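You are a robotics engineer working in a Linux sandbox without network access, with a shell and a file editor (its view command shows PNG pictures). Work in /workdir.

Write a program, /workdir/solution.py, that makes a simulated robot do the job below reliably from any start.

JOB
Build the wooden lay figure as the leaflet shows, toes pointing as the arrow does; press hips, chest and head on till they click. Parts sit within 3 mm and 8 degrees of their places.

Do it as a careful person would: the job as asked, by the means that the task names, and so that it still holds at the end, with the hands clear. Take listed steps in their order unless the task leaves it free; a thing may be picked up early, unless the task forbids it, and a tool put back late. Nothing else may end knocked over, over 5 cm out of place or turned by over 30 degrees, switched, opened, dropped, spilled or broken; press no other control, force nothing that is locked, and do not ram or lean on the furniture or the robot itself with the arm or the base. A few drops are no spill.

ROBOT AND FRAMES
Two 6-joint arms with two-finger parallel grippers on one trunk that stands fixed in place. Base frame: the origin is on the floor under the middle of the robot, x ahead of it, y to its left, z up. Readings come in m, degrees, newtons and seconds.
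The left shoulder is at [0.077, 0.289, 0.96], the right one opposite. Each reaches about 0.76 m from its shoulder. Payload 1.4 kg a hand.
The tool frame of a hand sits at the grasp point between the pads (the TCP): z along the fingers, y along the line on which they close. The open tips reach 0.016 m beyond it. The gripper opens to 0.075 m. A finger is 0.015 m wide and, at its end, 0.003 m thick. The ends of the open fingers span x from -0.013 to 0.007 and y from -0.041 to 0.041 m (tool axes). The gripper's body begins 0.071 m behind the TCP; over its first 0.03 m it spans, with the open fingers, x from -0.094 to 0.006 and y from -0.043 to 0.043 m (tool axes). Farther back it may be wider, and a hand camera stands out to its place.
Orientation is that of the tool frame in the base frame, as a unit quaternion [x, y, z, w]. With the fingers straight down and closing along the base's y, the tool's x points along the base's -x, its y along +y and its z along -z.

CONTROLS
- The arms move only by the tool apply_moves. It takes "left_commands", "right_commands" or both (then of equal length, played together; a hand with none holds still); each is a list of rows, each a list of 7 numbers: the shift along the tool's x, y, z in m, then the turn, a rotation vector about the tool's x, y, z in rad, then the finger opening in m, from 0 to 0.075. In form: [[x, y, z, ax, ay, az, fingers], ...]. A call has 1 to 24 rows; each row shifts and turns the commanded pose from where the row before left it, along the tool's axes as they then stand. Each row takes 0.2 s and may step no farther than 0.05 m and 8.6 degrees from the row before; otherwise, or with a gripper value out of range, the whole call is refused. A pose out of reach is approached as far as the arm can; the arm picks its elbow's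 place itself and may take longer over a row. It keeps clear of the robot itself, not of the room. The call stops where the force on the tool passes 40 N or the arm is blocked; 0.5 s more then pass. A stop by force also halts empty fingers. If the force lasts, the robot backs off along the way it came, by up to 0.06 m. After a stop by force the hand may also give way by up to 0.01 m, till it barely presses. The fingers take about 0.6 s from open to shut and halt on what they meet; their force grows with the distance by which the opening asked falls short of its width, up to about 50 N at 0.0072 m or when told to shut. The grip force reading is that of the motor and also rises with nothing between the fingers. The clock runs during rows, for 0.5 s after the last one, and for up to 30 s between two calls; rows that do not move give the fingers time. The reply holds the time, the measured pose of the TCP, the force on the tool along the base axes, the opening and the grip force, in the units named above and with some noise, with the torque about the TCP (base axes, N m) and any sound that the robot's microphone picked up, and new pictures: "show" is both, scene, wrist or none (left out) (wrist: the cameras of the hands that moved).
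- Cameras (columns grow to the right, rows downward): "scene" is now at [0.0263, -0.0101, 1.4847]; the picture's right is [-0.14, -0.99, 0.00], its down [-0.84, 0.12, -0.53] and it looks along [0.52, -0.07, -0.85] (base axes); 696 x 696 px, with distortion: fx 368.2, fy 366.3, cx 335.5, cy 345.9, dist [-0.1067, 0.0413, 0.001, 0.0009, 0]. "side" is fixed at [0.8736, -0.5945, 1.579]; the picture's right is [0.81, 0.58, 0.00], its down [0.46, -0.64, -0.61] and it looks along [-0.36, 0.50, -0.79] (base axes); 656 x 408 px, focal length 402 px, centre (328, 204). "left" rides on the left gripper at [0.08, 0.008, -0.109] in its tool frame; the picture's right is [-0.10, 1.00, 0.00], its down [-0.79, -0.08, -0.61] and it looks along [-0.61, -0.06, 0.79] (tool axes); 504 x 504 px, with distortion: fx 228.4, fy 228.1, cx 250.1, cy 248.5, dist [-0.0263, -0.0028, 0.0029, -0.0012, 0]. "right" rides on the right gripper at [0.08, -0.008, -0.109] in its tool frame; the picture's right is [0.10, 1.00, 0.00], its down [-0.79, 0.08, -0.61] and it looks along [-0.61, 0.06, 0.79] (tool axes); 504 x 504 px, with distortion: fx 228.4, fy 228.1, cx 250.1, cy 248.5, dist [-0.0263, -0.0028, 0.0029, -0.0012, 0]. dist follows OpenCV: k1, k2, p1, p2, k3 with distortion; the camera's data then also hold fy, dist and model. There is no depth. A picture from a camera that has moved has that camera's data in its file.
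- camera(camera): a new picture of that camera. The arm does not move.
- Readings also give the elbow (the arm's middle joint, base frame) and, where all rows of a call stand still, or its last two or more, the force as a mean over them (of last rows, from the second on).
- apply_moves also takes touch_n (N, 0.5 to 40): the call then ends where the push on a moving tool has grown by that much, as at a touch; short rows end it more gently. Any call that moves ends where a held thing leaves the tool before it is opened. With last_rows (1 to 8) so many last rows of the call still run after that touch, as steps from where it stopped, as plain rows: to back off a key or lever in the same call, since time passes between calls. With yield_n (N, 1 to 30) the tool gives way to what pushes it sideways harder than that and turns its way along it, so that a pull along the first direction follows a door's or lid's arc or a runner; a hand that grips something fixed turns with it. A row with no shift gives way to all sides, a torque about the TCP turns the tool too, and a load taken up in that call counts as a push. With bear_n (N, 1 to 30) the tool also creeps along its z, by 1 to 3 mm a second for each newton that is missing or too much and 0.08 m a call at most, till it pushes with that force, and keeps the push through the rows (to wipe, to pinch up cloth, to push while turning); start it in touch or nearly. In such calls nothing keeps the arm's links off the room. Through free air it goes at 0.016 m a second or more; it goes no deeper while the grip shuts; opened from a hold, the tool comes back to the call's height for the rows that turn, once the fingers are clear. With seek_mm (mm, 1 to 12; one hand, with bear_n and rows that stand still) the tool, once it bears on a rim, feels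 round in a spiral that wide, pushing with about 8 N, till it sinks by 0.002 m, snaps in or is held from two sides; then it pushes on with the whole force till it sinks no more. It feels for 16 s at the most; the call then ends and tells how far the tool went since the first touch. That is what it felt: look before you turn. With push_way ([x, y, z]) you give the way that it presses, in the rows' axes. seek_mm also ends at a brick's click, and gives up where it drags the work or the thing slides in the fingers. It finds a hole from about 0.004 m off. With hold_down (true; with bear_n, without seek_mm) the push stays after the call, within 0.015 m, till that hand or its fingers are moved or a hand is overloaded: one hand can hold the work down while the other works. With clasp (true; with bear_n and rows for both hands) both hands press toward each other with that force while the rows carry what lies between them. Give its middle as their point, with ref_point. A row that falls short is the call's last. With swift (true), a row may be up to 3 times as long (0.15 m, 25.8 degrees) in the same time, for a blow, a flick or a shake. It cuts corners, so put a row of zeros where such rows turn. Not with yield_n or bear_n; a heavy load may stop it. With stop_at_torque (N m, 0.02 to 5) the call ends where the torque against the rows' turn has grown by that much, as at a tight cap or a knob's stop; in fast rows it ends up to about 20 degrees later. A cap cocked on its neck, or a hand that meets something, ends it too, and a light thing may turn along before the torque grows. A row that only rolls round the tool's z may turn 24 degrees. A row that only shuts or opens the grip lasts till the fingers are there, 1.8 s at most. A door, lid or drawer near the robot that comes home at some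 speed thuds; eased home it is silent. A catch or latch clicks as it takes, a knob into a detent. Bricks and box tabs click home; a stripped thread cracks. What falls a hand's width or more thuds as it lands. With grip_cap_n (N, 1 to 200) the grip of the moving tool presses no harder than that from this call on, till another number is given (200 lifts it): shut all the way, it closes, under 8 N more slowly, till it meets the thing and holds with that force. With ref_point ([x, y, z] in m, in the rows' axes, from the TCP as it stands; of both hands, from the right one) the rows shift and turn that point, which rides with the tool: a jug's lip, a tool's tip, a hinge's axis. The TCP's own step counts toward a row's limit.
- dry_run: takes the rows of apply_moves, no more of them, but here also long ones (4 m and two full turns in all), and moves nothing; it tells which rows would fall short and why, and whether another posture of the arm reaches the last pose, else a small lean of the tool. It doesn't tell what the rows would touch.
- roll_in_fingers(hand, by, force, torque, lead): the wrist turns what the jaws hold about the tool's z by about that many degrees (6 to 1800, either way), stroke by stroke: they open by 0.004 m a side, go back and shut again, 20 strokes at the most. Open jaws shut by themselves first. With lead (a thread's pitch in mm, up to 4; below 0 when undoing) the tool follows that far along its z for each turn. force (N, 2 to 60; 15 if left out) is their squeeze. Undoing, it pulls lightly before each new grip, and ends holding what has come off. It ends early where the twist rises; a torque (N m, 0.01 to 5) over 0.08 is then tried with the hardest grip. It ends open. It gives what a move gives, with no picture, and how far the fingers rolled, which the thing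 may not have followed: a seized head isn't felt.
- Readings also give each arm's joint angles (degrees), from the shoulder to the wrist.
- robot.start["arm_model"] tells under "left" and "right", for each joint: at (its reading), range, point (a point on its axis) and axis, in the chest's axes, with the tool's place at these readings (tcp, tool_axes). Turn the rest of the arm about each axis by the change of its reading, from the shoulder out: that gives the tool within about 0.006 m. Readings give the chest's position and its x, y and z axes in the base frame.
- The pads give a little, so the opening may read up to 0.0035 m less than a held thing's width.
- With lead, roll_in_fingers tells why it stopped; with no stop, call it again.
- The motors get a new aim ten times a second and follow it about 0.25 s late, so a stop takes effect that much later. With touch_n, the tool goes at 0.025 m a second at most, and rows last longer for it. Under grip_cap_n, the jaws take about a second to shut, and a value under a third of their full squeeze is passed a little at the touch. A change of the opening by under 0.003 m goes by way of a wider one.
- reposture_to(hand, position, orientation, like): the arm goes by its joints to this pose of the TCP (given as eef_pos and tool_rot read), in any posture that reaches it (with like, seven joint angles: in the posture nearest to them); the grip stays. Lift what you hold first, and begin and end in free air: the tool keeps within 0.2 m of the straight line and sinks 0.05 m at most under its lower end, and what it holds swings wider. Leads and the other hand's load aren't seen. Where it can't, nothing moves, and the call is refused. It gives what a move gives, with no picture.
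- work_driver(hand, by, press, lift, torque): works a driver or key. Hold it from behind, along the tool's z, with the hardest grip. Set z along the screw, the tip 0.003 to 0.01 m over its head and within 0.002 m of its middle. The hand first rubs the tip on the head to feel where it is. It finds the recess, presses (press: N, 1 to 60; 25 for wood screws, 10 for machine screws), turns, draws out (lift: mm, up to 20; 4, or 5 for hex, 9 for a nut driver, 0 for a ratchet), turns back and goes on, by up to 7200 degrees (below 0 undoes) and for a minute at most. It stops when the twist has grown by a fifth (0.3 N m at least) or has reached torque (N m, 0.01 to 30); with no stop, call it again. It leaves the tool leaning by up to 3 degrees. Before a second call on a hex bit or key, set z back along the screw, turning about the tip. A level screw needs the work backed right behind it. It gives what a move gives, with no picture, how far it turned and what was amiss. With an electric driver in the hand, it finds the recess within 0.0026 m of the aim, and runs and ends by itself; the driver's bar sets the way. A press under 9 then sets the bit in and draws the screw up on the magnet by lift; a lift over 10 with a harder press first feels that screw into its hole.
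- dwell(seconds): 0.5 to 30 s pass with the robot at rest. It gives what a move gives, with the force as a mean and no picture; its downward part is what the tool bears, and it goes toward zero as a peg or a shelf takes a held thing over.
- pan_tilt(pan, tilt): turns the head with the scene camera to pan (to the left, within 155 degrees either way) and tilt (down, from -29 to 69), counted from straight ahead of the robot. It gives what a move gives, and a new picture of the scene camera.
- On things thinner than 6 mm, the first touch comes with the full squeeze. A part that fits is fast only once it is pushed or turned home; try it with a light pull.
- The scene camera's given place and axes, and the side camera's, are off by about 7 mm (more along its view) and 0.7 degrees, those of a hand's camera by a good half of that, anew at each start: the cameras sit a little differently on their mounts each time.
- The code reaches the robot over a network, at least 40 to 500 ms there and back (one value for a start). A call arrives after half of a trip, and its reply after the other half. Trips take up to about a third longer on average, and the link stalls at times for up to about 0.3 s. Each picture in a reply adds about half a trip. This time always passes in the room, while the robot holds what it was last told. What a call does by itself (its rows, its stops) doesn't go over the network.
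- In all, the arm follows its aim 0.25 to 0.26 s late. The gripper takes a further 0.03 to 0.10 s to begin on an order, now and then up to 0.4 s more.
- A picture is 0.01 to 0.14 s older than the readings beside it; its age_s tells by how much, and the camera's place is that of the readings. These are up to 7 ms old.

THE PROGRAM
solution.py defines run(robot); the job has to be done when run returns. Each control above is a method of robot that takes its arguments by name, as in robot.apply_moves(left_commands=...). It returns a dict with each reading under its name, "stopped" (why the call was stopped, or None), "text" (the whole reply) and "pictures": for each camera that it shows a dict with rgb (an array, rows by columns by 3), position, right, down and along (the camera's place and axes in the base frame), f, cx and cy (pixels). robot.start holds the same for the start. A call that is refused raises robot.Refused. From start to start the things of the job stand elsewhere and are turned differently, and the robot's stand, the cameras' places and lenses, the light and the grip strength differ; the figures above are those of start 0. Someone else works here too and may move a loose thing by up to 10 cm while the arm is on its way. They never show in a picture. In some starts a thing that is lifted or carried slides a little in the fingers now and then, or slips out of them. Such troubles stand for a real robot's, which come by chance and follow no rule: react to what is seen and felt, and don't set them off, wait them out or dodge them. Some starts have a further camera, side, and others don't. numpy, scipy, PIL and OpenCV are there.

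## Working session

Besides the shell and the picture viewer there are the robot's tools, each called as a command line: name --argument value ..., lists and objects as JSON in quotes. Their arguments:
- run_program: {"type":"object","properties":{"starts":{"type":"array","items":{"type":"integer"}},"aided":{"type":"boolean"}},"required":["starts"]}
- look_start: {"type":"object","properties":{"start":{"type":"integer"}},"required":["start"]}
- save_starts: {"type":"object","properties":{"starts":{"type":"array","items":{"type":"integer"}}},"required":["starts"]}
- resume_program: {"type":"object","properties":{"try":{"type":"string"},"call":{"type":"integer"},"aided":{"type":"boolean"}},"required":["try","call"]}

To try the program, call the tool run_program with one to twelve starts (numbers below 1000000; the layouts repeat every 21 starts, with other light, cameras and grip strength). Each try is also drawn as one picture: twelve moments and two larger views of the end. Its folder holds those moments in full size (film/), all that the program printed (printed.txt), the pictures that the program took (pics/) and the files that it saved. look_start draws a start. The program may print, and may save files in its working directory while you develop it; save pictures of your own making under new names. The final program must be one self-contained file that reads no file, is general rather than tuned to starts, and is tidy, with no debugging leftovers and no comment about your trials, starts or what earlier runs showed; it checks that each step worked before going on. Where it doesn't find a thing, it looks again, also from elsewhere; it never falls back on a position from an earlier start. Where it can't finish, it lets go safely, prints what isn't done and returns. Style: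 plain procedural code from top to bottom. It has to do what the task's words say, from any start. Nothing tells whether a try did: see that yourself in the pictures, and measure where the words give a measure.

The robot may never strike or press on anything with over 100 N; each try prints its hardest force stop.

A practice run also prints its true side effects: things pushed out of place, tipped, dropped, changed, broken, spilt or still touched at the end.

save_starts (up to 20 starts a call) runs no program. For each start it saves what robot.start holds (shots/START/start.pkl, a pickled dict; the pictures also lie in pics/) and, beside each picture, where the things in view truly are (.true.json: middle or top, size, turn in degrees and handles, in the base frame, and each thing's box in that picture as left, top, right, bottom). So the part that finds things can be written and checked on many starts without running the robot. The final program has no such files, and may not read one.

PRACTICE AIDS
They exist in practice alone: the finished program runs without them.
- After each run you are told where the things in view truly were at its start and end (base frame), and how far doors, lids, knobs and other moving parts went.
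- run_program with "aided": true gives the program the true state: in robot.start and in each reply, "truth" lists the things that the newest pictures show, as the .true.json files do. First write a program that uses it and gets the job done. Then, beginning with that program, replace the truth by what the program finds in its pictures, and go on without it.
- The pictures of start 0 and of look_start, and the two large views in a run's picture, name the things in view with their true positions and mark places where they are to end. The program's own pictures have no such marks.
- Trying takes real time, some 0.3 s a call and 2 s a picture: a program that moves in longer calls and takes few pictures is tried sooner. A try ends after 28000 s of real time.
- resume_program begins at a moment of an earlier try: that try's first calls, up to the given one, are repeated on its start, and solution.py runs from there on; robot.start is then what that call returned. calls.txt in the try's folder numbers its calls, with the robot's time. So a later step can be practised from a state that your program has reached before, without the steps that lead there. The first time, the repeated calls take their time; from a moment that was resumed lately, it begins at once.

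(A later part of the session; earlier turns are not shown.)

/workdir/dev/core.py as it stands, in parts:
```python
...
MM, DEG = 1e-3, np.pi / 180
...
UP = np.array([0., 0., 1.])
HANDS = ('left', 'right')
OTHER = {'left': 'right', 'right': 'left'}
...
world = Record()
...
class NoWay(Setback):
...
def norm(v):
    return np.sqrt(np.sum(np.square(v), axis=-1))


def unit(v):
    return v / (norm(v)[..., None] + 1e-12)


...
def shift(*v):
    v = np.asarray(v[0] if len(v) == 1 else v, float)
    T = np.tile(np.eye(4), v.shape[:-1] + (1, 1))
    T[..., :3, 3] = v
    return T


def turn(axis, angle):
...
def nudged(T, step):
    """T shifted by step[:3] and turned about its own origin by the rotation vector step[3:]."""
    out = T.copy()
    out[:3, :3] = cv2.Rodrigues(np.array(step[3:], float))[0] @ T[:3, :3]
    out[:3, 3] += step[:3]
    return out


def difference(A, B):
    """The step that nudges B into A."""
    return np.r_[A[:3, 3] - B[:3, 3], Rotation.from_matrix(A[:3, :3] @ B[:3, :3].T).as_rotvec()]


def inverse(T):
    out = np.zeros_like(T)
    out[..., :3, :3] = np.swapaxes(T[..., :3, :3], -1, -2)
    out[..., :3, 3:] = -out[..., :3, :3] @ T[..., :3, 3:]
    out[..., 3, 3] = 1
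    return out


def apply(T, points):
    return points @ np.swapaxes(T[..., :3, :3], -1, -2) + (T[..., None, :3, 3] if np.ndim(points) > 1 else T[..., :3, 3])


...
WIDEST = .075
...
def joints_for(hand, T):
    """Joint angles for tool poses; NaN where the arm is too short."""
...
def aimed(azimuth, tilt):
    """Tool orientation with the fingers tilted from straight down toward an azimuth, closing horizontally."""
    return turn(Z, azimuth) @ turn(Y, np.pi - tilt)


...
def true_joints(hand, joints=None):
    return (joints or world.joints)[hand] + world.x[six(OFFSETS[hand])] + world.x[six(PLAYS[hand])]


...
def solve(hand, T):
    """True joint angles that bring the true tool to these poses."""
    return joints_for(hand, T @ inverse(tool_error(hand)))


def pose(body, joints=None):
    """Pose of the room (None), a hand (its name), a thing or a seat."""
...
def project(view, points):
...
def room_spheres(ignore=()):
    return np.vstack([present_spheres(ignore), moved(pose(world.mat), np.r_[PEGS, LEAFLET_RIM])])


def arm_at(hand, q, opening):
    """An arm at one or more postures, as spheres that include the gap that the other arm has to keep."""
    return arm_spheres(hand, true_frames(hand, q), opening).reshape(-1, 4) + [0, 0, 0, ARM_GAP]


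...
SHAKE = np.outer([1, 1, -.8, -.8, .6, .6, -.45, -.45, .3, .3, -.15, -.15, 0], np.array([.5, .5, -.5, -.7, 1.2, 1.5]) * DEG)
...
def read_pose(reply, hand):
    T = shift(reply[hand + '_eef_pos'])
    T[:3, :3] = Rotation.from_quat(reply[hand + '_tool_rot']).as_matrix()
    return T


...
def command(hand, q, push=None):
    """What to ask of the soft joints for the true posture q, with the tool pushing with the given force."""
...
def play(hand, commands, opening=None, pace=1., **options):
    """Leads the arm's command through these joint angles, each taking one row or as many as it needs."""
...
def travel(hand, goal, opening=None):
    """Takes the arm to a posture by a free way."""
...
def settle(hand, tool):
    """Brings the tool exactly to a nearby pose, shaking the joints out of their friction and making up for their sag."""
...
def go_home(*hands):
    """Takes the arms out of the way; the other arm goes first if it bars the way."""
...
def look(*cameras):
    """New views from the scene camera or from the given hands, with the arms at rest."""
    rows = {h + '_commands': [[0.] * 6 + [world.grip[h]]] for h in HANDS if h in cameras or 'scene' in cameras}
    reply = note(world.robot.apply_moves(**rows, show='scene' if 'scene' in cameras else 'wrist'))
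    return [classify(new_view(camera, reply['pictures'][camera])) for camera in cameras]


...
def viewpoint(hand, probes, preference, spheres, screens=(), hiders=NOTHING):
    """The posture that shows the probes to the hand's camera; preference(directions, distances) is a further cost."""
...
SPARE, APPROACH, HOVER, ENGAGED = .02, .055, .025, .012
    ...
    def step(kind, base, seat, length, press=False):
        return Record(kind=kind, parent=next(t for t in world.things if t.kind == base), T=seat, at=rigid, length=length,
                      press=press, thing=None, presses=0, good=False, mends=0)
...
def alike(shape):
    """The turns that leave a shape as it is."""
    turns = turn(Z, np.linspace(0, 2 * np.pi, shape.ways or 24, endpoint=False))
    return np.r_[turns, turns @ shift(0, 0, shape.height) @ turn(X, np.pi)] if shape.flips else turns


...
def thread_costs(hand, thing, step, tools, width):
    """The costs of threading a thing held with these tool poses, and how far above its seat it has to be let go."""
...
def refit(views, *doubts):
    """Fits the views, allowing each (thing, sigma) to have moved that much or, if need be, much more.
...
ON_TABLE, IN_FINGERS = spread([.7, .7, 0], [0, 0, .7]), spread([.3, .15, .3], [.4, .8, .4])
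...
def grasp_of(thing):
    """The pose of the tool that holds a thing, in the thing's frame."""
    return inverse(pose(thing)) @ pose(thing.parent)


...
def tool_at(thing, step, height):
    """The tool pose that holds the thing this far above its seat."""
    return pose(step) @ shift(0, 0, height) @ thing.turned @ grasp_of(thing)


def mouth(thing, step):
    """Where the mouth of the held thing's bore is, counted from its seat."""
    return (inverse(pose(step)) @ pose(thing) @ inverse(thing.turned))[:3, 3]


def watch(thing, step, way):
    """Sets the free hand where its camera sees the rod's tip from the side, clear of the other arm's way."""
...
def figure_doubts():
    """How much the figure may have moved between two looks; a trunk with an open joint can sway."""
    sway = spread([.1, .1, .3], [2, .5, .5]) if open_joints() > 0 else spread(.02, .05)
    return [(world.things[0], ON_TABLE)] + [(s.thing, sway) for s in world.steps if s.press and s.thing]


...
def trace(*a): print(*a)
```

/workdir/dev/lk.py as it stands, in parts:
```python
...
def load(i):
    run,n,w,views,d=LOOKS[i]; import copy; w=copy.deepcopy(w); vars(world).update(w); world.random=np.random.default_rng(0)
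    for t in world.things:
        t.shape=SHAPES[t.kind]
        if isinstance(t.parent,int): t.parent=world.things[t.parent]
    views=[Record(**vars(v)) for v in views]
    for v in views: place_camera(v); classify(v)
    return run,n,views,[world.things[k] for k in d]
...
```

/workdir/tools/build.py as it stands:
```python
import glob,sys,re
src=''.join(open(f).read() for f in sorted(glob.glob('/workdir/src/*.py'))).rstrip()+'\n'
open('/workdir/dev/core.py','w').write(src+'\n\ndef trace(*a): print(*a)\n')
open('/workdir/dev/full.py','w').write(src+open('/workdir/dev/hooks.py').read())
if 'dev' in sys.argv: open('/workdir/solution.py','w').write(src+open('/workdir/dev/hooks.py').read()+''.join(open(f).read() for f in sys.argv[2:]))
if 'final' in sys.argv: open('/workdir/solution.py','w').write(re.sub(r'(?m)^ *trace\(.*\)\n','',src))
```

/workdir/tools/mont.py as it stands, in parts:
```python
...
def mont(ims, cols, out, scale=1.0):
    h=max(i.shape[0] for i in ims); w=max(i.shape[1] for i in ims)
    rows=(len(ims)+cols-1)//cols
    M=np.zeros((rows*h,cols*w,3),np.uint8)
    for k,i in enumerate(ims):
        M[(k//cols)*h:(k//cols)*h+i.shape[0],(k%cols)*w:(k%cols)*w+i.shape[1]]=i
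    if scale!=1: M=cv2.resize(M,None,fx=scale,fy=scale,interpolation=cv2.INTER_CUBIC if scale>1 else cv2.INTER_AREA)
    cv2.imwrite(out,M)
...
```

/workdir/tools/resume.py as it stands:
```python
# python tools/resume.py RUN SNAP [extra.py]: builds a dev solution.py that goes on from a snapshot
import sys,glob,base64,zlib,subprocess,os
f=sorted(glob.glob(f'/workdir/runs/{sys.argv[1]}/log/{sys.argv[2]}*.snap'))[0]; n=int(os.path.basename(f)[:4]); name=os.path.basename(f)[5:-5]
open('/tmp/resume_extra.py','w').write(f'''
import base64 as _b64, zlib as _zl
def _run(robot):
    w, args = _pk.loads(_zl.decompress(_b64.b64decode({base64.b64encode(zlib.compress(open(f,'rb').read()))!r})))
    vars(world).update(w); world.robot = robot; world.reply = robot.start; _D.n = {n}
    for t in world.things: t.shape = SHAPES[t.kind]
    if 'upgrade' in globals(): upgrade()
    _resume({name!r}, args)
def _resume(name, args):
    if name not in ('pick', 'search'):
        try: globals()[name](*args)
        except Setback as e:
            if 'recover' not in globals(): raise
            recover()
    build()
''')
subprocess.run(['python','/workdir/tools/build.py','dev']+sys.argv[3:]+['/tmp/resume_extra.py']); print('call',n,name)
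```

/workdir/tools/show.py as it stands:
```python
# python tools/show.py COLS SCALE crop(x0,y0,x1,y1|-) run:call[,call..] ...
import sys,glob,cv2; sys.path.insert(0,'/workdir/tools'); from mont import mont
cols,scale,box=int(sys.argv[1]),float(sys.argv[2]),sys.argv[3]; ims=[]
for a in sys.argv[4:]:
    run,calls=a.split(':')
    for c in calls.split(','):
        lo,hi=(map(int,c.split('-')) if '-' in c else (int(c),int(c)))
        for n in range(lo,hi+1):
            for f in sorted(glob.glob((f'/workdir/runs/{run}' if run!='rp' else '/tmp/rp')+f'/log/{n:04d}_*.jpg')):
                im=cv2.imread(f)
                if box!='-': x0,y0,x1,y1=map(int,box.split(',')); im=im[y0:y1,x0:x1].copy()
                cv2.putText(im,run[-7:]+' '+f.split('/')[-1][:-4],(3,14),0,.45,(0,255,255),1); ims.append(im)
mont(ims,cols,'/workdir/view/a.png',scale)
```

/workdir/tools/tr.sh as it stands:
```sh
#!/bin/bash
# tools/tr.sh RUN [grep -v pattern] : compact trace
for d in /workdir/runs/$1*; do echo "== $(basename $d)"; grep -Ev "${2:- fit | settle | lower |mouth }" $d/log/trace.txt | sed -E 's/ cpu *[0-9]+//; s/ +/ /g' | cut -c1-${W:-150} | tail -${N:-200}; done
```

resume_program --try "014_start0" --call 368

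```text
start 0: the program ran to its end; ended at 954 s after 84 calls; force stops 0; side effects: lf head is still touched; picture: runs/019_start0/film.png
truly, at the start (base frame, m): figure stand middle [0.558, 0.063, 0.82], turned 174.0 degrees; waist ball middle [0.474, -0.109, 0.746], turned 147.0 degrees; wooden foot middle [0.448, 0.022, 0.745], turned -137.0 degrees; wooden shin middle [0.455, 0.082, 0.763], turned 85.0 degrees; knee ball middle [0.453, -0.067, 0.746], turned 142.0 degrees; wooden thigh middle [0.462, 0.282, 0.766], turned -128.0 degrees; wooden upper arm middle [0.402, -0.265, 0.76], turned 102.0 degrees; wooden forearm middle [0.68, -0.273, 0.756], turned 101.0 degrees; wooden hand middle [0.734, -0.27, 0.753], turned -39.0 degrees; wooden foot middle [0.625, -0.253, 0.745], turned -4.0 degrees; wooden shin middle [0.697, -0.132, 0.763], turned 93.0 degrees; knee ball middle [0.388, -0.069, 0.746], turned 2.0 degrees; wooden thigh middle [0.468, 0.19, 0.766], turned 153.0 degrees; wooden upper arm middle [0.405, -0.353, 0.76], turned 118.0 degrees; wooden forearm middle [0.412, -0.099, 0.756], turned 77.0 degrees; wooden hand middle [0.754, -0.302, 0.753], turned 118.0 degrees
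truly, at the end (base frame, m): figure stand middle [0.539, -0.024, 0.82], turned 88.0 degrees; waist ball middle [0.54, -0.024, 0.926], turned 111.0 degrees; wooden foot middle [0.548, -0.042, 0.765], turned 89.0 degrees; wooden shin middle [0.539, -0.041, 0.796], turned 68.0 degrees; knee ball middle [0.539, -0.042, 0.828], turned 139.0 degrees; wooden thigh middle [0.54, -0.005, 0.862], turned -137.0 degrees; wooden upper arm middle [0.402, -0.265, 0.76], turned 102.0 degrees; wooden forearm middle [0.68, -0.273, 0.756], turned 101.0 degrees; wooden hand middle [0.734, -0.27, 0.753], turned -39.0 degrees; wooden foot middle [0.549, -0.005, 0.765], turned 96.0 degrees; wooden shin middle [0.54, -0.006, 0.796], turned 54.0 degrees; knee ball middle [0.54, -0.005, 0.828], turned 16.0 degrees; wooden thigh middle [0.539, -0.042, 0.862], turned 144.0 degrees; wooden upper arm middle [0.405, -0.353, 0.76], turned 118.0 degrees; wooden forearm middle [0.412, -0.099, 0.756], turned 77.0 degrees; wooden hand middle [0.754, -0.302, 0.753], turned 118.0 degrees
EXC Setback('the head did not find its rod')
```

```bash
cd /workdir; tools/tr.sh 019 "xxxx"
```

```text
== 019_start0
[ 368 778s] seat chest@[0.54, -0.012, 0.935] lean1 chest seat [0.541, -0.012, 0.933] 
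[ 372 782s] fit l+r chest 140/0.96 stand 0/0.00 hips 64/1.00 chest 140/0.96
[ 372 782s] seated chest [0.92 1.62]
[ 372 782s] press chest seat [0.54, -0.012, 0.933]
[ 372 782s] press with right 0.013 270.0 45.0 2.021212701514384
[ 376 790s] fit r stand 0/0.00 hips 34/1.00 chest 90/0.94
[ 377 793s] settle [-0.9 0.98 1.73]
[ 378 796s] settle [-1.58 0.88 0.81]
[ 379 798s] settle [-0.55 0.29 0.22]
[ 380 799s] fit r stand 3/1.00 hips 34/1.00 chest 95/0.96
[ 381 802s] settle [ 0.11 -0.07 -1.14]
[ 382 804s] press 0 [ 1.24 -1.76 2.23] [2.2, 1.8, 0.6]
[ 383 805s] press 2 [ 1.35 -1.56 1.42] [0.9, 1.0, 2.1]
[ 384 805s] ['heard: snap'] None
[ 384 806s] press 3.5 [ 1.1 -0.74 -0.25] [-0.6, -0.1, 3.0]
[ 387 809s] fit r stand 0/0.00 hips 34/1.00 chest 90/0.96
[ 387 809s] pick head@[0.549, -0.407, 0.737] lean0 right cost 4.1 tilt 45
[ 389 815s] fit r head 62/1.00
[ 391 818s] fit r head 79/0.90
[ 392 821s] settle [-2.04 0.2 2.51]
[ 393 824s] settle [-0.68 1.38 1.07]
[ 394 826s] settle [-0.24 0.81 0.36]
[ 398 830s] fit r head 55/1.00 open 24.7
[ 398 830s] thread head@[0.548, -0.404, 0.761] lean2 head seat [0.54, -0.012, 0.986]
[ 401 839s] fit l+r head 80/0.94 stand 0/0.00 hips 49/1.00 chest 142/0.92 open 24.7
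[ 401 839s] mouth [-2.07 5.23 24.73]
[ 402 843s] settle [-2.29 1.83 2.11]
[ 403 845s] settle [-2.05 1.33 -1.22]
[ 404 848s] settle [-1.72 1.62 -0.71]
[ 405 850s] settle [ 0.39 -1.21 0.03]
[ 406 851s] fit l+r head 78/0.99 stand 0/0.00 hips 53/1.00 chest 145/0.93 open 24.7
[ 406 851s] mouth [-0.72 -0.16 4.96]
[ 408 856s] fit l+r head 71/0.99 stand 0/0.00 hips 56/1.00 chest 142/0.95 open 24.7
[ 408 856s] mouth [ 0.27 -0.27 -3.43]
[ 410 861s] settle [-0.86 0.54 0.95]
[ 411 863s] settle [-0.27 0.39 0.65]
[ 412 864s] fit l+r head 78/0.99 stand 0/0.00 hips 51/1.00 chest 145/0.94 open 24.7
[ 412 864s] mouth [0.29 0.07 5.51]
[ 414 869s] fit l+r head 69/0.96 stand 0/0.00 hips 56/0.98 chest 143/0.94 open 24.7
[ 414 869s] mouth [ 0.41 -0.37 -3.94]
[ 416 874s] settle [-2.04 1.63 0.75]
[ 417 876s] settle [-0.61 0.56 -1.25]
[ 418 879s] settle [ 0.51 -0.52 -0.24]
[ 419 880s] fit l+r head 78/0.97 stand 0/0.00 hips 53/1.00 chest 146/0.94 open 24.7
[ 419 880s] mouth [-0.13 -0.11 4.49]
[ 421 885s] fit l+r head 71/0.99 stand 0/0.00 hips 56/0.98 chest 143/0.94 open 24.7
[ 421 885s] mouth [ 0.31 -0.2 -3.54]
[ 423 889s] settle [-2.27 1.3 -1.17]
[ 424 892s] settle [-0.22 -0.36 1.25]
[ 425 893s] fit l+r head 78/0.97 stand 0/0.00 hips 53/1.00 chest 146/0.95 open 24.7
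[ 425 893s] mouth [-0.01 0.53 6.05]
[ 427 898s] fit l+r head 69/0.99 stand 0/0.00 hips 57/1.00 chest 142/0.97 open 24.7
[ 427 898s] mouth [ 0.32 -0.22 -3.85]
[ 429 902s] settle [-1.7 -0.02 -0.31]
[ 430 905s] settle [-0.53 0.43 -0.59]
[ 431 906s] fit l+r head 78/0.95 stand 0/0.00 hips 54/1.00 chest 146/0.92 open 24.7
[ 431 906s] mouth [1.72 1.28 4.59]
[ 432 910s] settle [-0.07 0.22 -1.32]
[ 433 910s] fit l+r head 79/0.97 stand 0/0.00 hips 55/1.00 chest 146/0.92 open 24.7
[ 433 910s] mouth [-0.68 -0.44 3.52]
[ 435 915s] fit l+r head 71/0.96 stand 0/0.00 hips 56/1.00 chest 143/0.97 open 24.7
[ 435 915s] mouth [ 0.26 -0.18 -3.16]
[ 437 920s] settle [-0.67 1.11 0.74]
[ 438 922s] settle [-1.05 0.82 -0.3 ]
[ 439 925s] settle [-0.02 -1.02 0.19]
[ 440 926s] fit l+r head 78/0.95 stand 0/0.00 hips 54/1.00 chest 146/0.93 open 24.7
[ 440 926s] mouth [-0.08 0.48 4.98]
[ 442 931s] fit l+r head 71/0.97 stand 0/0.00 hips 56/1.00 chest 142/0.96 open 24.7
[ 442 931s] mouth [ 0.28 -0.15 -3.37]
[ 444 936s] settle [-0.97 -1.02 0.34]
[ 445 938s] settle [ 0.38 0.66 -0.27]
[ 446 939s] fit l+r head 78/0.94 stand 0/0.00 hips 53/1.00 chest 148/0.93 open 24.7
[ 446 939s] mouth [-0.04 -0.72 4.43]
[ 448 944s] fit l+r head 71/0.96 stand 0/0.00 hips 56/0.98 chest 143/0.96 open 24.7
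[ 448 944s] mouth [ 0.33 -0.22 -3.48]
[ 450 949s] settle [-1.32 0.53 -1.91]
[ 451 951s] settle [-1.55 0.24 1.6 ]
[ 452 954s] settle [-0.46 0.89 -0.61]
[ 452 954s] SETBACK the head did not find its rod
Traceback (most recent call last):
 File "solution.py", line 1808, in run
 try: _run(_Logged(robot))
 ~~~~^^^^^^^^^^^^^^^^
 File "solution.py", line 1821, in _run
 _resume('seat', args)
 ~~~~~~~^^^^^^^^^^^^^^
 File "solution.py", line 1828, in _resume
 build()
 ~~~~~^^
 File "solution.py", line 1737, in build
 thread(thing, step)
 ~~~~~~^^^^^^^^^^^^^
 File "solution.py", line 1783, in g
 try: return f(*a, **k)
 ~^^^^^^^^^
 File "solution.py", line 1650, in thread
 enter(thing, step)
 ~~~~~^^^^^^^^^^^^^
 File "solution.py", line 1554, in enter
 raise Setback(f'the {thing.kind} did not find its rod')
<run_path>.Setback: the head did not find its rod
[ 452 954s] end; real 338 MB 141
```

```bash
cd /workdir; python tools/show.py 2 1.0 180,180,580,580 019_start0:406,408; cat > /tmp/f.py <<'EOF'
import pickle,sys
for n in range(int(sys.argv[2]),int(sys.argv[3])):
    name,kw,e=pickle.load(open(f'/workdir/runs/{sys.argv[1]}/log/{n:04d}.pkl','rb'))
    print(n,{k:(len(v) if isinstance(v,list) else v) for k,v in kw.items()},e['right_eef_pos'],e['right_contact_force'],e['right_ft_torque'],e['right_opening'])
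EOF
python /tmp/f.py 019_start0 404 416
```

```text
404 {'right_commands': 9} [0.5378, -0.029, 1.0327] [-5.8, -3.9, -4.3] [0.05, -0.09, 0.0] 0.0247
405 {'right_commands': 9} [0.5398, -0.0318, 1.0334] [-0.9, -0.4, 0.4] [0.02, 0.0, 0.03] 0.0247
406 {'left_commands': 1, 'right_commands': 1, 'show': 'wrist'} [0.5397, -0.0317, 1.0335] [0.4, 0.5, 0.5] [0.0, 0.02, 0.01] 0.0247
407 {'right_commands': 15} [0.5398, -0.0303, 1.0248] [-0.3, 0.5, 3.4] [-0.04, 0.1, 0.02] 0.0247
408 {'left_commands': 1, 'right_commands': 1, 'show': 'wrist'} [0.5397, -0.0304, 1.025] [-0.6, -0.6, 1.9] [0.01, 0.05, -0.01] 0.0247
409 {'right_commands': 1} [0.539, -0.0302, 1.0356] [-2.6, -1.9, -2.8] [0.03, -0.05, -0.03] 0.0247
410 {'right_commands': 13} [0.5391, -0.0298, 1.0346] [-0.4, -0.5, -0.2] [-0.02, 0.03, 0.01] 0.0247
411 {'right_commands': 9} [0.5397, -0.03, 1.0343] [-1.3, -1.2, -0.6] [0.02, -0.04, 0.01] 0.0247
412 {'left_commands': 1, 'right_commands': 1, 'show': 'wrist'} [0.5397, -0.03, 1.0344] [-0.7, -0.2, -1.0] [-0.01, 0.01, -0.02] 0.0247
413 {'right_commands': 15} [0.5399, -0.0301, 1.0247] [-0.4, -0.4, 1.9] [0.01, 0.0, 0.02] 0.0247
414 {'left_commands': 1, 'right_commands': 1, 'show': 'wrist'} [0.5398, -0.0301, 1.0247] [0.3, 0.0, 2.2] [-0.02, -0.01, 0.03] 0.0247
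415 {'right_commands': 1} [0.5392, -0.0291, 1.0362] [-2.7, -1.3, -1.8] [0.03, -0.05, 0.02] 0.0247
```

View /workdir/view/a.png

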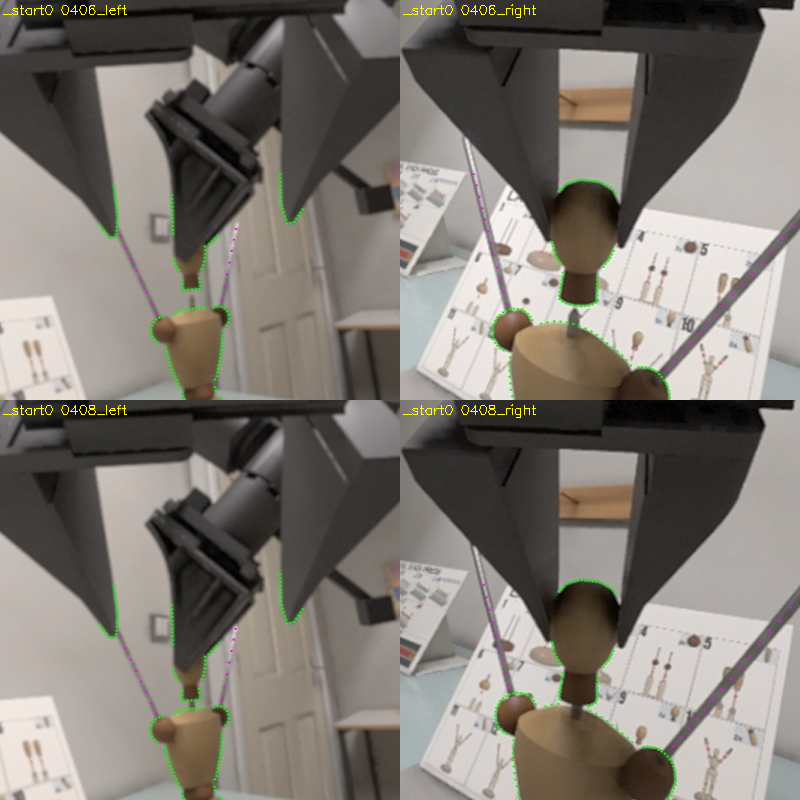

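```bash
cd /workdir; cat > /tmp/z.py <<'EOF'
import pickle,cv2,numpy as np,sys
sys.path.insert(0,'/workdir/tools'); from mont import mont
def pic(run,n,c):
    e=pickle.load(open(f'/workdir/runs/{run}/log/{n:04d}.pkl','rb'))[2]; im=cv2.imdecode(e['pictures'][c]['rgb'],1)[...,::-1]; return im[::-1,::-1]
def z(run,n,c,x,y,r=30,k=8):
    im=pic(run,n,c)[y-r:y+r,x-r:x+r]; im=(255*(im/255.)**.7).astype(np.uint8)
    return cv2.resize(im,None,fx=k,fy=k,interpolation=cv2.INTER_CUBIC)
if __name__=='__main__':
    R='019_start0'
    mont([z(R,401,'right',236,335),z(R,406,'right',236,330),z(R,408,'right',236,325),z(R,380,'right',236,300,60,4),z(R,387,'right',240,300,60,4),z(R,408,'left',247,322,20,12)],3,'/workdir/view/a.png',1)
EOF
python /tmp/z.py
```

```text
(no output)
```

View /workdir/view/a.png

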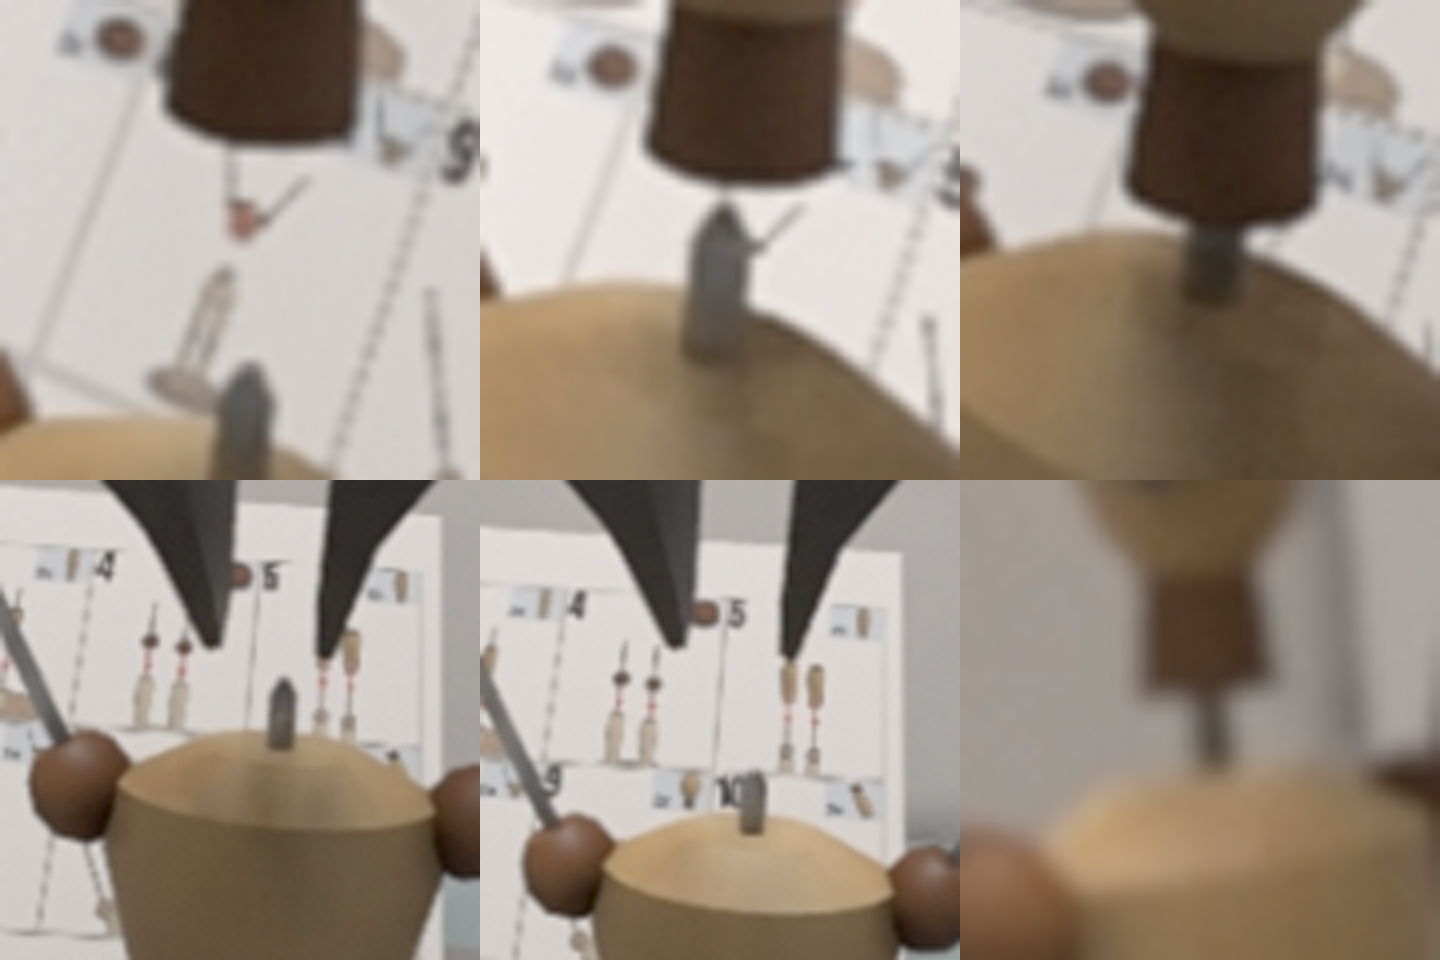

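```bash
cd /workdir; cat > dev/x3.py <<'EOF'
def thread(thing, step):
    hand, turns = thing.parent, alike(thing.shape); w = OTHER[hand]
    costs, drops = thread_costs(hand, thing, step, turns @ grasp_of(thing), thing.width)
    thing.turned, drop = turns[costs.argmin()], drops[costs.argmin()]
    # show the underside
    goal = shift(.40, -.12, 1.0) @ aimed(60 * DEG, 80 * DEG) @ turn(Z, 90 * DEG)
    travel(hand, solve(hand, goal))
    T = pose(thing); trace(T)
    def view(hand, target, wish, dist):
        spheres = np.vstack([room_spheres(), arm_at(OTHER[hand], true_joints(OTHER[hand]), .03)])
        try: travel(hand, viewpoint(hand, target[None], lambda d, r: 5 * norm(d - unit(wish)) + 40 * abs(r - dist), spheres), WIDEST)
        except Setback as e: trace(e); return
        v, = look(hand); trace('view', project(v, target[None]), unit(target - v.T[:3, 3]))
    view(w, T[:3, 3], T[:3, Z], .14)
    tip = apply(pose(step), UP * .006)
    for wish in (0, -1, -3), (1, -1, -1), (0, -1, -.2), (1, -1, -.2):
        view(w, tip, np.array(wish, float), .14)
    go_home(w)
    last = tool_at(thing, step, drop)
    way = solve(hand, np.array([tool_at(thing, step, step.length + HOVER), last, last @ shift(0, 0, -.04)]))
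    travel(hand, way[0]); watch(thing, step, way)
    def say(s):
        refit(look(*HANDS), (thing, IN_FINGERS), *figure_doubts()); trace(s, mouth(thing, step) * 1e3, difference(inverse(pose(step)) @ pose(thing) @ inverse(thing.turned), np.eye(4))[3:] / DEG, world.reply[hand + '_contact_force'])
    say('hover'); settle(hand, tool_at(thing, step, step.length + .005)); say('near')
    for z in .008, .004, 0, -.004, -.008, -.012:
        play(hand, command(hand, solve(hand, tool_at(thing, step, z))) + .4 * SHAKE[6:]); say(f'z {z}')
    if mouth(thing, step)[Z] > .004:
        base = thing.turned
        for a in -8, -16, -24, -32, -16, 0, 8, 16, 24, 32, 40, 48:
            thing.turned = turn(Z, a * DEG) @ base
            play(hand, command(hand, solve(hand, tool_at(thing, step, -.004))) + .3 * SHAKE[8:]); say(f'a {a}')
            if mouth(thing, step)[Z] < .004: break
    raise ValueError
EOF
python tools/resume.py 019_start0 0398 dev/x3.py; sed -n 1,6p runs/019_start0/calls.txt; tail -2 runs/019_start0/calls.txt
```

```text
call 398 thread
1 2.9 s apply_moves
2 5.4 s apply_moves
3 6.5 s pan_tilt
4 7.5 s apply_moves
5 10.8 s apply_moves
6 11.7 s apply_moves
451 951.2 s apply_moves
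452 953.6 s apply_moves
```

resume_program --try "019_start0" --call 398

```text
start 0: the program ran to its end; ended at 895 s after 32 calls; force stops 0; side effects: lf head is still touched; picture: runs/020_start0/film.png
truly, at the start (base frame, m): figure stand middle [0.558, 0.063, 0.82], turned 174.0 degrees; waist ball middle [0.474, -0.109, 0.746], turned 147.0 degrees; wooden foot middle [0.448, 0.022, 0.745], turned -137.0 degrees; wooden shin middle [0.455, 0.082, 0.763], turned 85.0 degrees; knee ball middle [0.453, -0.067, 0.746], turned 142.0 degrees; wooden thigh middle [0.462, 0.282, 0.766], turned -128.0 degrees; wooden upper arm middle [0.402, -0.265, 0.76], turned 102.0 degrees; wooden forearm middle [0.68, -0.273, 0.756], turned 101.0 degrees; wooden hand middle [0.734, -0.27, 0.753], turned -39.0 degrees; wooden foot middle [0.625, -0.253, 0.745], turned -4.0 degrees; wooden shin middle [0.697, -0.132, 0.763], turned 93.0 degrees; knee ball middle [0.388, -0.069, 0.746], turned 2.0 degrees; wooden thigh middle [0.468, 0.19, 0.766], turned 153.0 degrees; wooden upper arm middle [0.405, -0.353, 0.76], turned 118.0 degrees; wooden forearm middle [0.412, -0.099, 0.756], turned 77.0 degrees; wooden hand middle [0.754, -0.302, 0.753], turned 118.0 degrees
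truly, at the end (base frame, m): figure stand middle [0.539, -0.024, 0.82], turned 88.0 degrees; waist ball middle [0.544, -0.022, 0.926], turned 112.0 degrees; wooden foot middle [0.548, -0.042, 0.765], turned 89.0 degrees; wooden shin middle [0.539, -0.041, 0.796], turned 68.0 degrees; knee ball middle [0.539, -0.042, 0.828], turned 139.0 degrees; wooden thigh middle [0.54, -0.005, 0.862], turned -137.0 degrees; wooden upper arm middle [0.402, -0.265, 0.76], turned 102.0 degrees; wooden forearm middle [0.68, -0.273, 0.756], turned 101.0 degrees; wooden hand middle [0.734, -0.27, 0.753], turned -39.0 degrees; wooden foot middle [0.549, -0.005, 0.765], turned 96.0 degrees; wooden shin middle [0.54, -0.006, 0.796], turned 54.0 degrees; knee ball middle [0.54, -0.006, 0.828], turned 16.0 degrees; wooden thigh middle [0.539, -0.042, 0.862], turned 144.0 degrees; wooden upper arm middle [0.405, -0.353, 0.76], turned 118.0 degrees; wooden forearm middle [0.412, -0.099, 0.756], turned 77.0 degrees; wooden hand middle [0.754, -0.302, 0.753], turned 118.0 degrees
EXC Setback('the right arm cannot reach')
```

```bash
cd /workdir; tools/tr.sh 020 " fit | settle "
```

```text
== 020_start0
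[ 399 834s] [[ 0.96 -0.15 0.23 0.4 ]
 [ 0.24 0.06 -0.97 -0.08]
 [ 0.13 0.99 0.1 0.99]
 [ 0. 0. 0. 1. ]]
[ 401 838s] view (array([[255.47, 220.67]]), array([0.18])) [ 0.19 -0.98 0.1 ]
[ 403 842s] view (array([[255.83, 124.88]]), array([0.13])) [ 0.42 -0.8 -0.43]
[ 405 844s] view (array([[251.63, 138.09]]), array([0.13])) [ 0.6 -0.69 -0.4 ]
[ 407 846s] view (array([[252.97, 122.22]]), array([0.13])) [ 0.21 -0.93 -0.28]
[ 409 849s] view (array([[251.47, 138.98]]), array([0.13])) [ 0.61 -0.69 -0.4 ]
[ 413 862s] hover [ 3.31 7.52 39.64] [ 0.29 -0.09 -0.23] [-1.6, -0.4, -0.9]
[ 418 874s] near [ 0.45 0.59 16.28] [ 0.17 0.21 -0.18] [1.0, 0.5, -0.4]
[ 420 878s] z 0.008 [ 0.23 -0.21 8.31] [-0.27 -0.13 -0.03] [0.6, 0.8, 0.0]
[ 422 881s] z 0.004 [ 0.24 -0.19 8.25] [-0.65 -0.3 -0.08] [-0.3, 0.0, 0.9]
[ 424 885s] z 0 [ 0.26 -0.18 7.64] [-0.64 -0.27 0.01] [-0.6, -1.0, 0.0]
[ 425 885s] ['heard: pop'] None
[ 426 888s] z -0.004 [ 0.26 -0.2 7.19] [-3.84 -1.48 -0.23] [1.4, 0.0, 2.2]
[ 428 892s] z -0.008 [ 0.25 -0.09 7.15] [-5.25 -0.97 -0.77] [-1.4, -0.6, 0.8]
[ 430 895s] z -0.012 [ 0.34 -0.27 6.94] [-6.05 -2.59 -0.8 ] [-1.0, -1.3, 0.9]
Traceback (most recent call last):
 File "solution.py", line 1808, in run
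 try: _run(_Logged(robot))
 ~~~~^^^^^^^^^^^^^^^^
 File "solution.py", line 1851, in _run
 _resume('thread', args)
 ~~~~~~~^^^^^^^^^^^^^^^^
 File "solution.py", line 1854, in _resume
 try: globals()[name](*args)
 ~~~~~~~~~~~~~~~^^^^^^^
 File "solution.py", line 1841, in thread
 play(hand, command(hand, solve(hand, tool_at(thing, step, -.004))) + .3 * SHAKE[8:]); say(f'a {a}')
 ~~~~^^^^^^^^^^^^^^^^^^^^^^^^^^^^^^^^^^^^^^^^^^^^^^^^^^^^^^^^^^^^^^^^^^^^^^^^^^^^^^^^
 File "solution.py", line 1071, in play
 raise Setback(f'the {hand} arm cannot reach')
<run_path>.Setback: the right arm cannot reach
[ 430 895s] end; real 195 MB 141
```

```bash
cd /workdir; cat > /tmp/z2.py <<'EOF'
import sys; sys.path.insert(0,'/tmp')
from z import *
R='020_start0'
mont([z(R,401,'left',503-255,503-220,30,8),z(R,403,'left',503-256,503-125,20,12),z(R,405,'left',503-252,503-138,20,12),z(R,407,'left',503-253,503-122,20,12),z(R,409,'left',503-251,503-139,20,12),z(R,403,'left',503-256,503-125,80,3)],3,'/workdir/view/a.png',1)
EOF
python /tmp/z2.py
```

```text
(no output)
```

View /workdir/view/a.png

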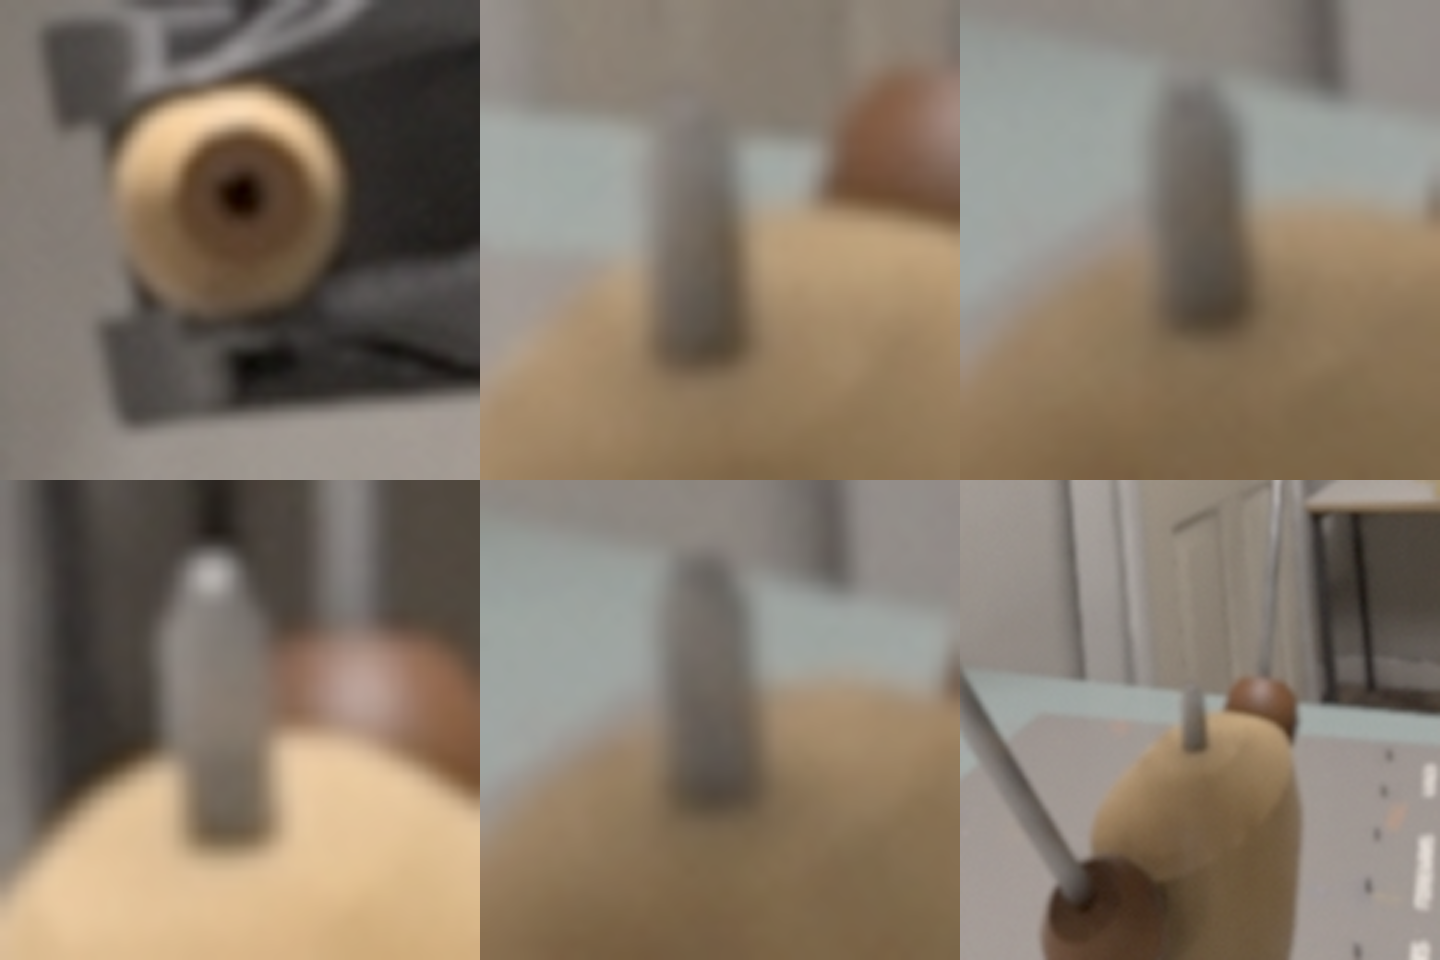

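```bash
cd /workdir; cat > /tmp/z3.py <<'EOF'
import sys; sys.path.insert(0,'/tmp')
from z import *
np.set_printoptions(linewidth=200)
R='020_start0'
im=pic(R,401,'left').astype(int); x,y=503-255,503-220-6
print(im[y-7:y+8,x-7:x+8,2])
for n,x,y in (403,503-256,503-125),(405,503-252,503-138),(407,503-253,503-122),(409,503-251,503-139):
    im=pic(R,n,'left').astype(float); 
    for dy in (3,5):
        r=im[y+dy,x-12:x+8]; print(n,np.round(np.log(r[:,2]/r[:,0])*100).astype(int))
im=pic('019_start0',380,'right').astype(float); x,y=246,294
for dy in (-2,0,2,4,6,8,10): print(np.round(im[y+dy,x-8:x+9,1]).astype(int))
EOF
python /tmp/z3.py
```

```text
[[210 179 140 108  89  77  69  67  70  80  94 116 146 178 196]
 [178 133  92  70  64  61  62  62  62  62  66  75 100 134 166]
 [137  93  68  62  62  62  62  61  61  61  61  63  72  93 130]
 [ 99  68  61  62  60  60  56  54  55  58  60  61  62  70  96]
 [ 77  62  60  59  58  52  43  39  40  51  57  62  61  62  77]
 [ 68  60  58  53  45  34  25  19  25  39  52  58  62  61  69]
 [ 65  60  57  49  33  19  11   8  16  31  47  57  61  61  64]
 [ 62  61  58  49  32  16   8   8  14  27  45  56  61  61  61]
 [ 63  62  60  52  37  22  12  11  15  30  46  57  61  61  61]
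 [ 63  61  60  57  46  34  24  22  26  38  51  58  61  60  61]
 [ 65  62  60  60  55  46  43  40  42  50  56  59  60  60  61]
 [ 67  63  60  59  59  56  54  55  54  57  58  59  60  59  63]
 [ 73  65  62  61  59  60  61  60  59  59  59  58  60  62  66]
 [ 79  72  65  63  61  62  62  61  60  62  58  59  61  65  71]
 [ 83  77  70  66  61  60  61  62  61  60  61  63  66  70  73]]
403 [26 33 40 45 44 42 36 30 28 27 30 36 49 57 55 55 58 60 62 62]
403 [47 54 57 57 55 51 45 35 29 28 29 35 47 58 56 56 59 62 62 62]
405 [31 39 46 52 57 58 55 47 41 35 29 31 31 36 44 56 60 60 62 62]
405 [51 57 61 61 64 61 58 53 49 45 40 42 44 50 60 69 64 64 63 64]
407 [69 86 83 68 54 45 39 35 32 29 28 32 37 45 47 46 48 51 52 52]
407 [60 57 55 52 51 49 47 47 42 32 30 30 35 45 48 48 49 52 54 55]
409 [39 45 52 58 58 55 48 42 36 28 26 24 24 31 44 51 55 61 62 64]
409 [56 60 62 62 61 60 56 55 50 39 35 34 36 40 51 56 60 63 66 64]
[157 185 193 192 189 162 104  55  43  44  57 110 174 194 193 192 189]
[149 184 194 192 177 119  65  50  51  51  50  75 145 188 194 192 189]
[159 186 194 193 174 111  62  54  55  57  53  83 158 191 193 192 190]
[170 190 192 192 168  94  59  65  66  61  58  87 161 189 193 183 149]
[180 192 193 191 163  92  65  65  62  56  53  91 171 192 193 187 154]
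[144 151 153 151 127  79  60  58  54  50  52  92 165 184 185 178 143]
[114 112 111 109  94  65  56  51  47  46  50  77 111 120 120 122 123]
```

```bash
cd /workdir; cat > dev/t40.py <<'EOF'
import sys,pickle,glob; sys.path.insert(0,'/workdir/dev')
from core import *
np.set_printoptions(precision=2,suppress=True,linewidth=200)
def load(run):
    out=[]; cmd={}; prev={}
    for f in sorted(glob.glob(f'/workdir/runs/{run}/log/*.pkl')):
        name,kw,e=pickle.load(open(f,'rb'))
        for h in HANDS:
            T=read_pose(e,h); q=joints_for(h,T)
            if name=='start' or e.get('stopped'): cmd[h]=T
            rows=kw.get(h+'_commands')
            if rows and not e.get('stopped'):
                path=[cmd[h]]
                for r in rows: path.append(path[-1]@nudged(np.eye(4),np.array(r[:6])))
                cmd[h]=path[-1]; Q=joints_for(h,np.array(path))
                out.append(Record(n=int(f[-8:-4]),h=h,Q=Q,q=q,q0=prev[h],F=e[h+'_contact_force'],op=e[h+'_opening']))
            prev[h]=q
    return out
if __name__=='__main__':
  for run in sys.argv[1:]:
    D=load(run)
    for h in HANDS:
        print(run,h)
        for j in range(6):
            s=''
            for sg in (1,-1):
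                L=[(d.Q[-1,j]-d.q[j])/DEG for d in D if d.h==h and (sg*np.diff(d.Q[:,j])>=-1e-5).all() and sg*(d.q[j]-d.q0[j])>.25*DEG and abs(d.Q[-1,j]-d.Q[-2,j])<2.5*DEG and d.op>.001]
                s+=f'  dir {sg:+d} n {len(L):3d} lag {np.percentile(L,[10,25,50,75,90])}' if L else ''
            print(' j',j+1,s)
EOF
python dev/t40.py 013_start0 013_start15
```

```text
013_start0 left
 j 1   dir +1 n   9 lag [-0.15 -0.05 -0.03  0.    0.03]  dir -1 n   6 lag [-0.18 -0.16 -0.15 -0.14 -0.12]
 j 2   dir +1 n   7 lag [-0.87  0.    0.33  0.67  0.86]  dir -1 n   7 lag [-1.64 -0.69 -0.44 -0.31 -0.18]
 j 3   dir +1 n  24 lag [-0.34 -0.2   0.02  0.23  0.59]  dir -1 n  19 lag [-0.8  -0.74 -0.39 -0.19  0.48]
 j 4   dir +1 n  18 lag [-0.41 -0.28 -0.12  0.26  0.41]  dir -1 n  22 lag [-0.67 -0.28 -0.04  0.17  0.35]
 j 5   dir +1 n   9 lag [-0.05 -0.01  0.13  0.21  0.27]  dir -1 n   8 lag [-0.42 -0.37 -0.11 -0.    0.07]
 j 6   dir +1 n   9 lag [-0.02  0.03  0.19  0.21  0.24]  dir -1 n   5 lag [-0.4  -0.37 -0.26 -0.18 -0.07]
013_start0 right
 j 1   dir +1 n  16 lag [-0.25 -0.17 -0.07  0.09  0.17]  dir -1 n   5 lag [-0.38 -0.32 -0.29 -0.19 -0.16]
 j 2   dir +1 n  13 lag [0.47 0.53 0.56 0.71 0.86]  dir -1 n  18 lag [-0.67 -0.61 -0.3  -0.02  0.07]
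 j 3   dir +1 n  38 lag [-0.5  -0.32 -0.18  0.15  0.46]  dir -1 n  17 lag [-0.96 -0.73 -0.23 -0.09  0.45]
 j 4   dir +1 n  28 lag [-0.21 -0.14  0.13  0.29  0.66]  dir -1 n  32 lag [-0.66 -0.32 -0.08  0.14  0.33]
 j 5   dir +1 n   8 lag [-0.33 -0.07  0.19  0.48  0.61]  dir -1 n  11 lag [-0.85 -0.69 -0.29 -0.23 -0.16]
 j 6   dir +1 n  11 lag [-0.29 -0.18 -0.08  0.05  0.18]  dir -1 n  12 lag [-0.5  -0.45 -0.27 -0.16 -0.07]
013_start15 left
 j 1   dir +1 n   6 lag [0.04 0.11 0.22 0.36 0.48]  dir -1 n  11 lag [-0.17 -0.13  0.02  0.06  0.09]
 j 2   dir +1 n  27 lag [0.15 0.3  0.42 0.51 0.63]  dir -1 n  13 lag [-2.66 -0.66 -0.38 -0.33 -0.2 ]
 j 3   dir +1 n  46 lag [-0.5  -0.39 -0.14  0.12  0.23]  dir -1 n  29 lag [-1.46 -0.84 -0.47 -0.07  0.05]
 j 4   dir +1 n  30 lag [-0.21  0.01  0.29  0.52  0.67]  dir -1 n  35 lag [-0.59 -0.36 -0.14  0.09  0.34]
 j 5   dir +1 n   6 lag [0.06 0.2  0.27 0.31 0.43]  dir -1 n  15 lag [-0.38 -0.31 -0.24  0.04  0.43]
 j 6   dir +1 n   6 lag [0.14 0.15 0.21 0.32 0.43]  dir -1 n  13 lag [-0.3  -0.06  0.02  0.1   0.32]
013_start15 right
 j 1   dir +1 n   5 lag [0.1  0.13 0.15 0.19 0.27]  dir -1 n   7 lag [-0.34 -0.25 -0.08  0.14  0.16]
 j 2   dir +1 n  14 lag [0.13 0.23 0.28 0.4  0.46]  dir -1 n  10 lag [-0.52 -0.45 -0.36 -0.24 -0.21]
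 j 3   dir +1 n  21 lag [-0.46 -0.2   0.07  0.25  0.51]  dir -1 n  14 lag [-0.66 -0.41 -0.22 -0.04  0.11]
 j 4   dir +1 n  12 lag [-0.22 -0.16  0.29  0.53  0.6 ]  dir -1 n  21 lag [-0.52 -0.39 -0.23  0.14  0.28]
 j 5   dir +1 n   7 lag [-0.5  -0.25  0.17  0.18  0.2 ]  dir -1 n   9 lag [-0.27 -0.13  0.05  0.13  0.18]
 j 6   dir +1 n   4 lag [-0.13 -0.09 -0.03  0.05  0.12]  dir -1 n   5 lag [-0.17 -0.17 -0.1  -0.09 -0.06]
```

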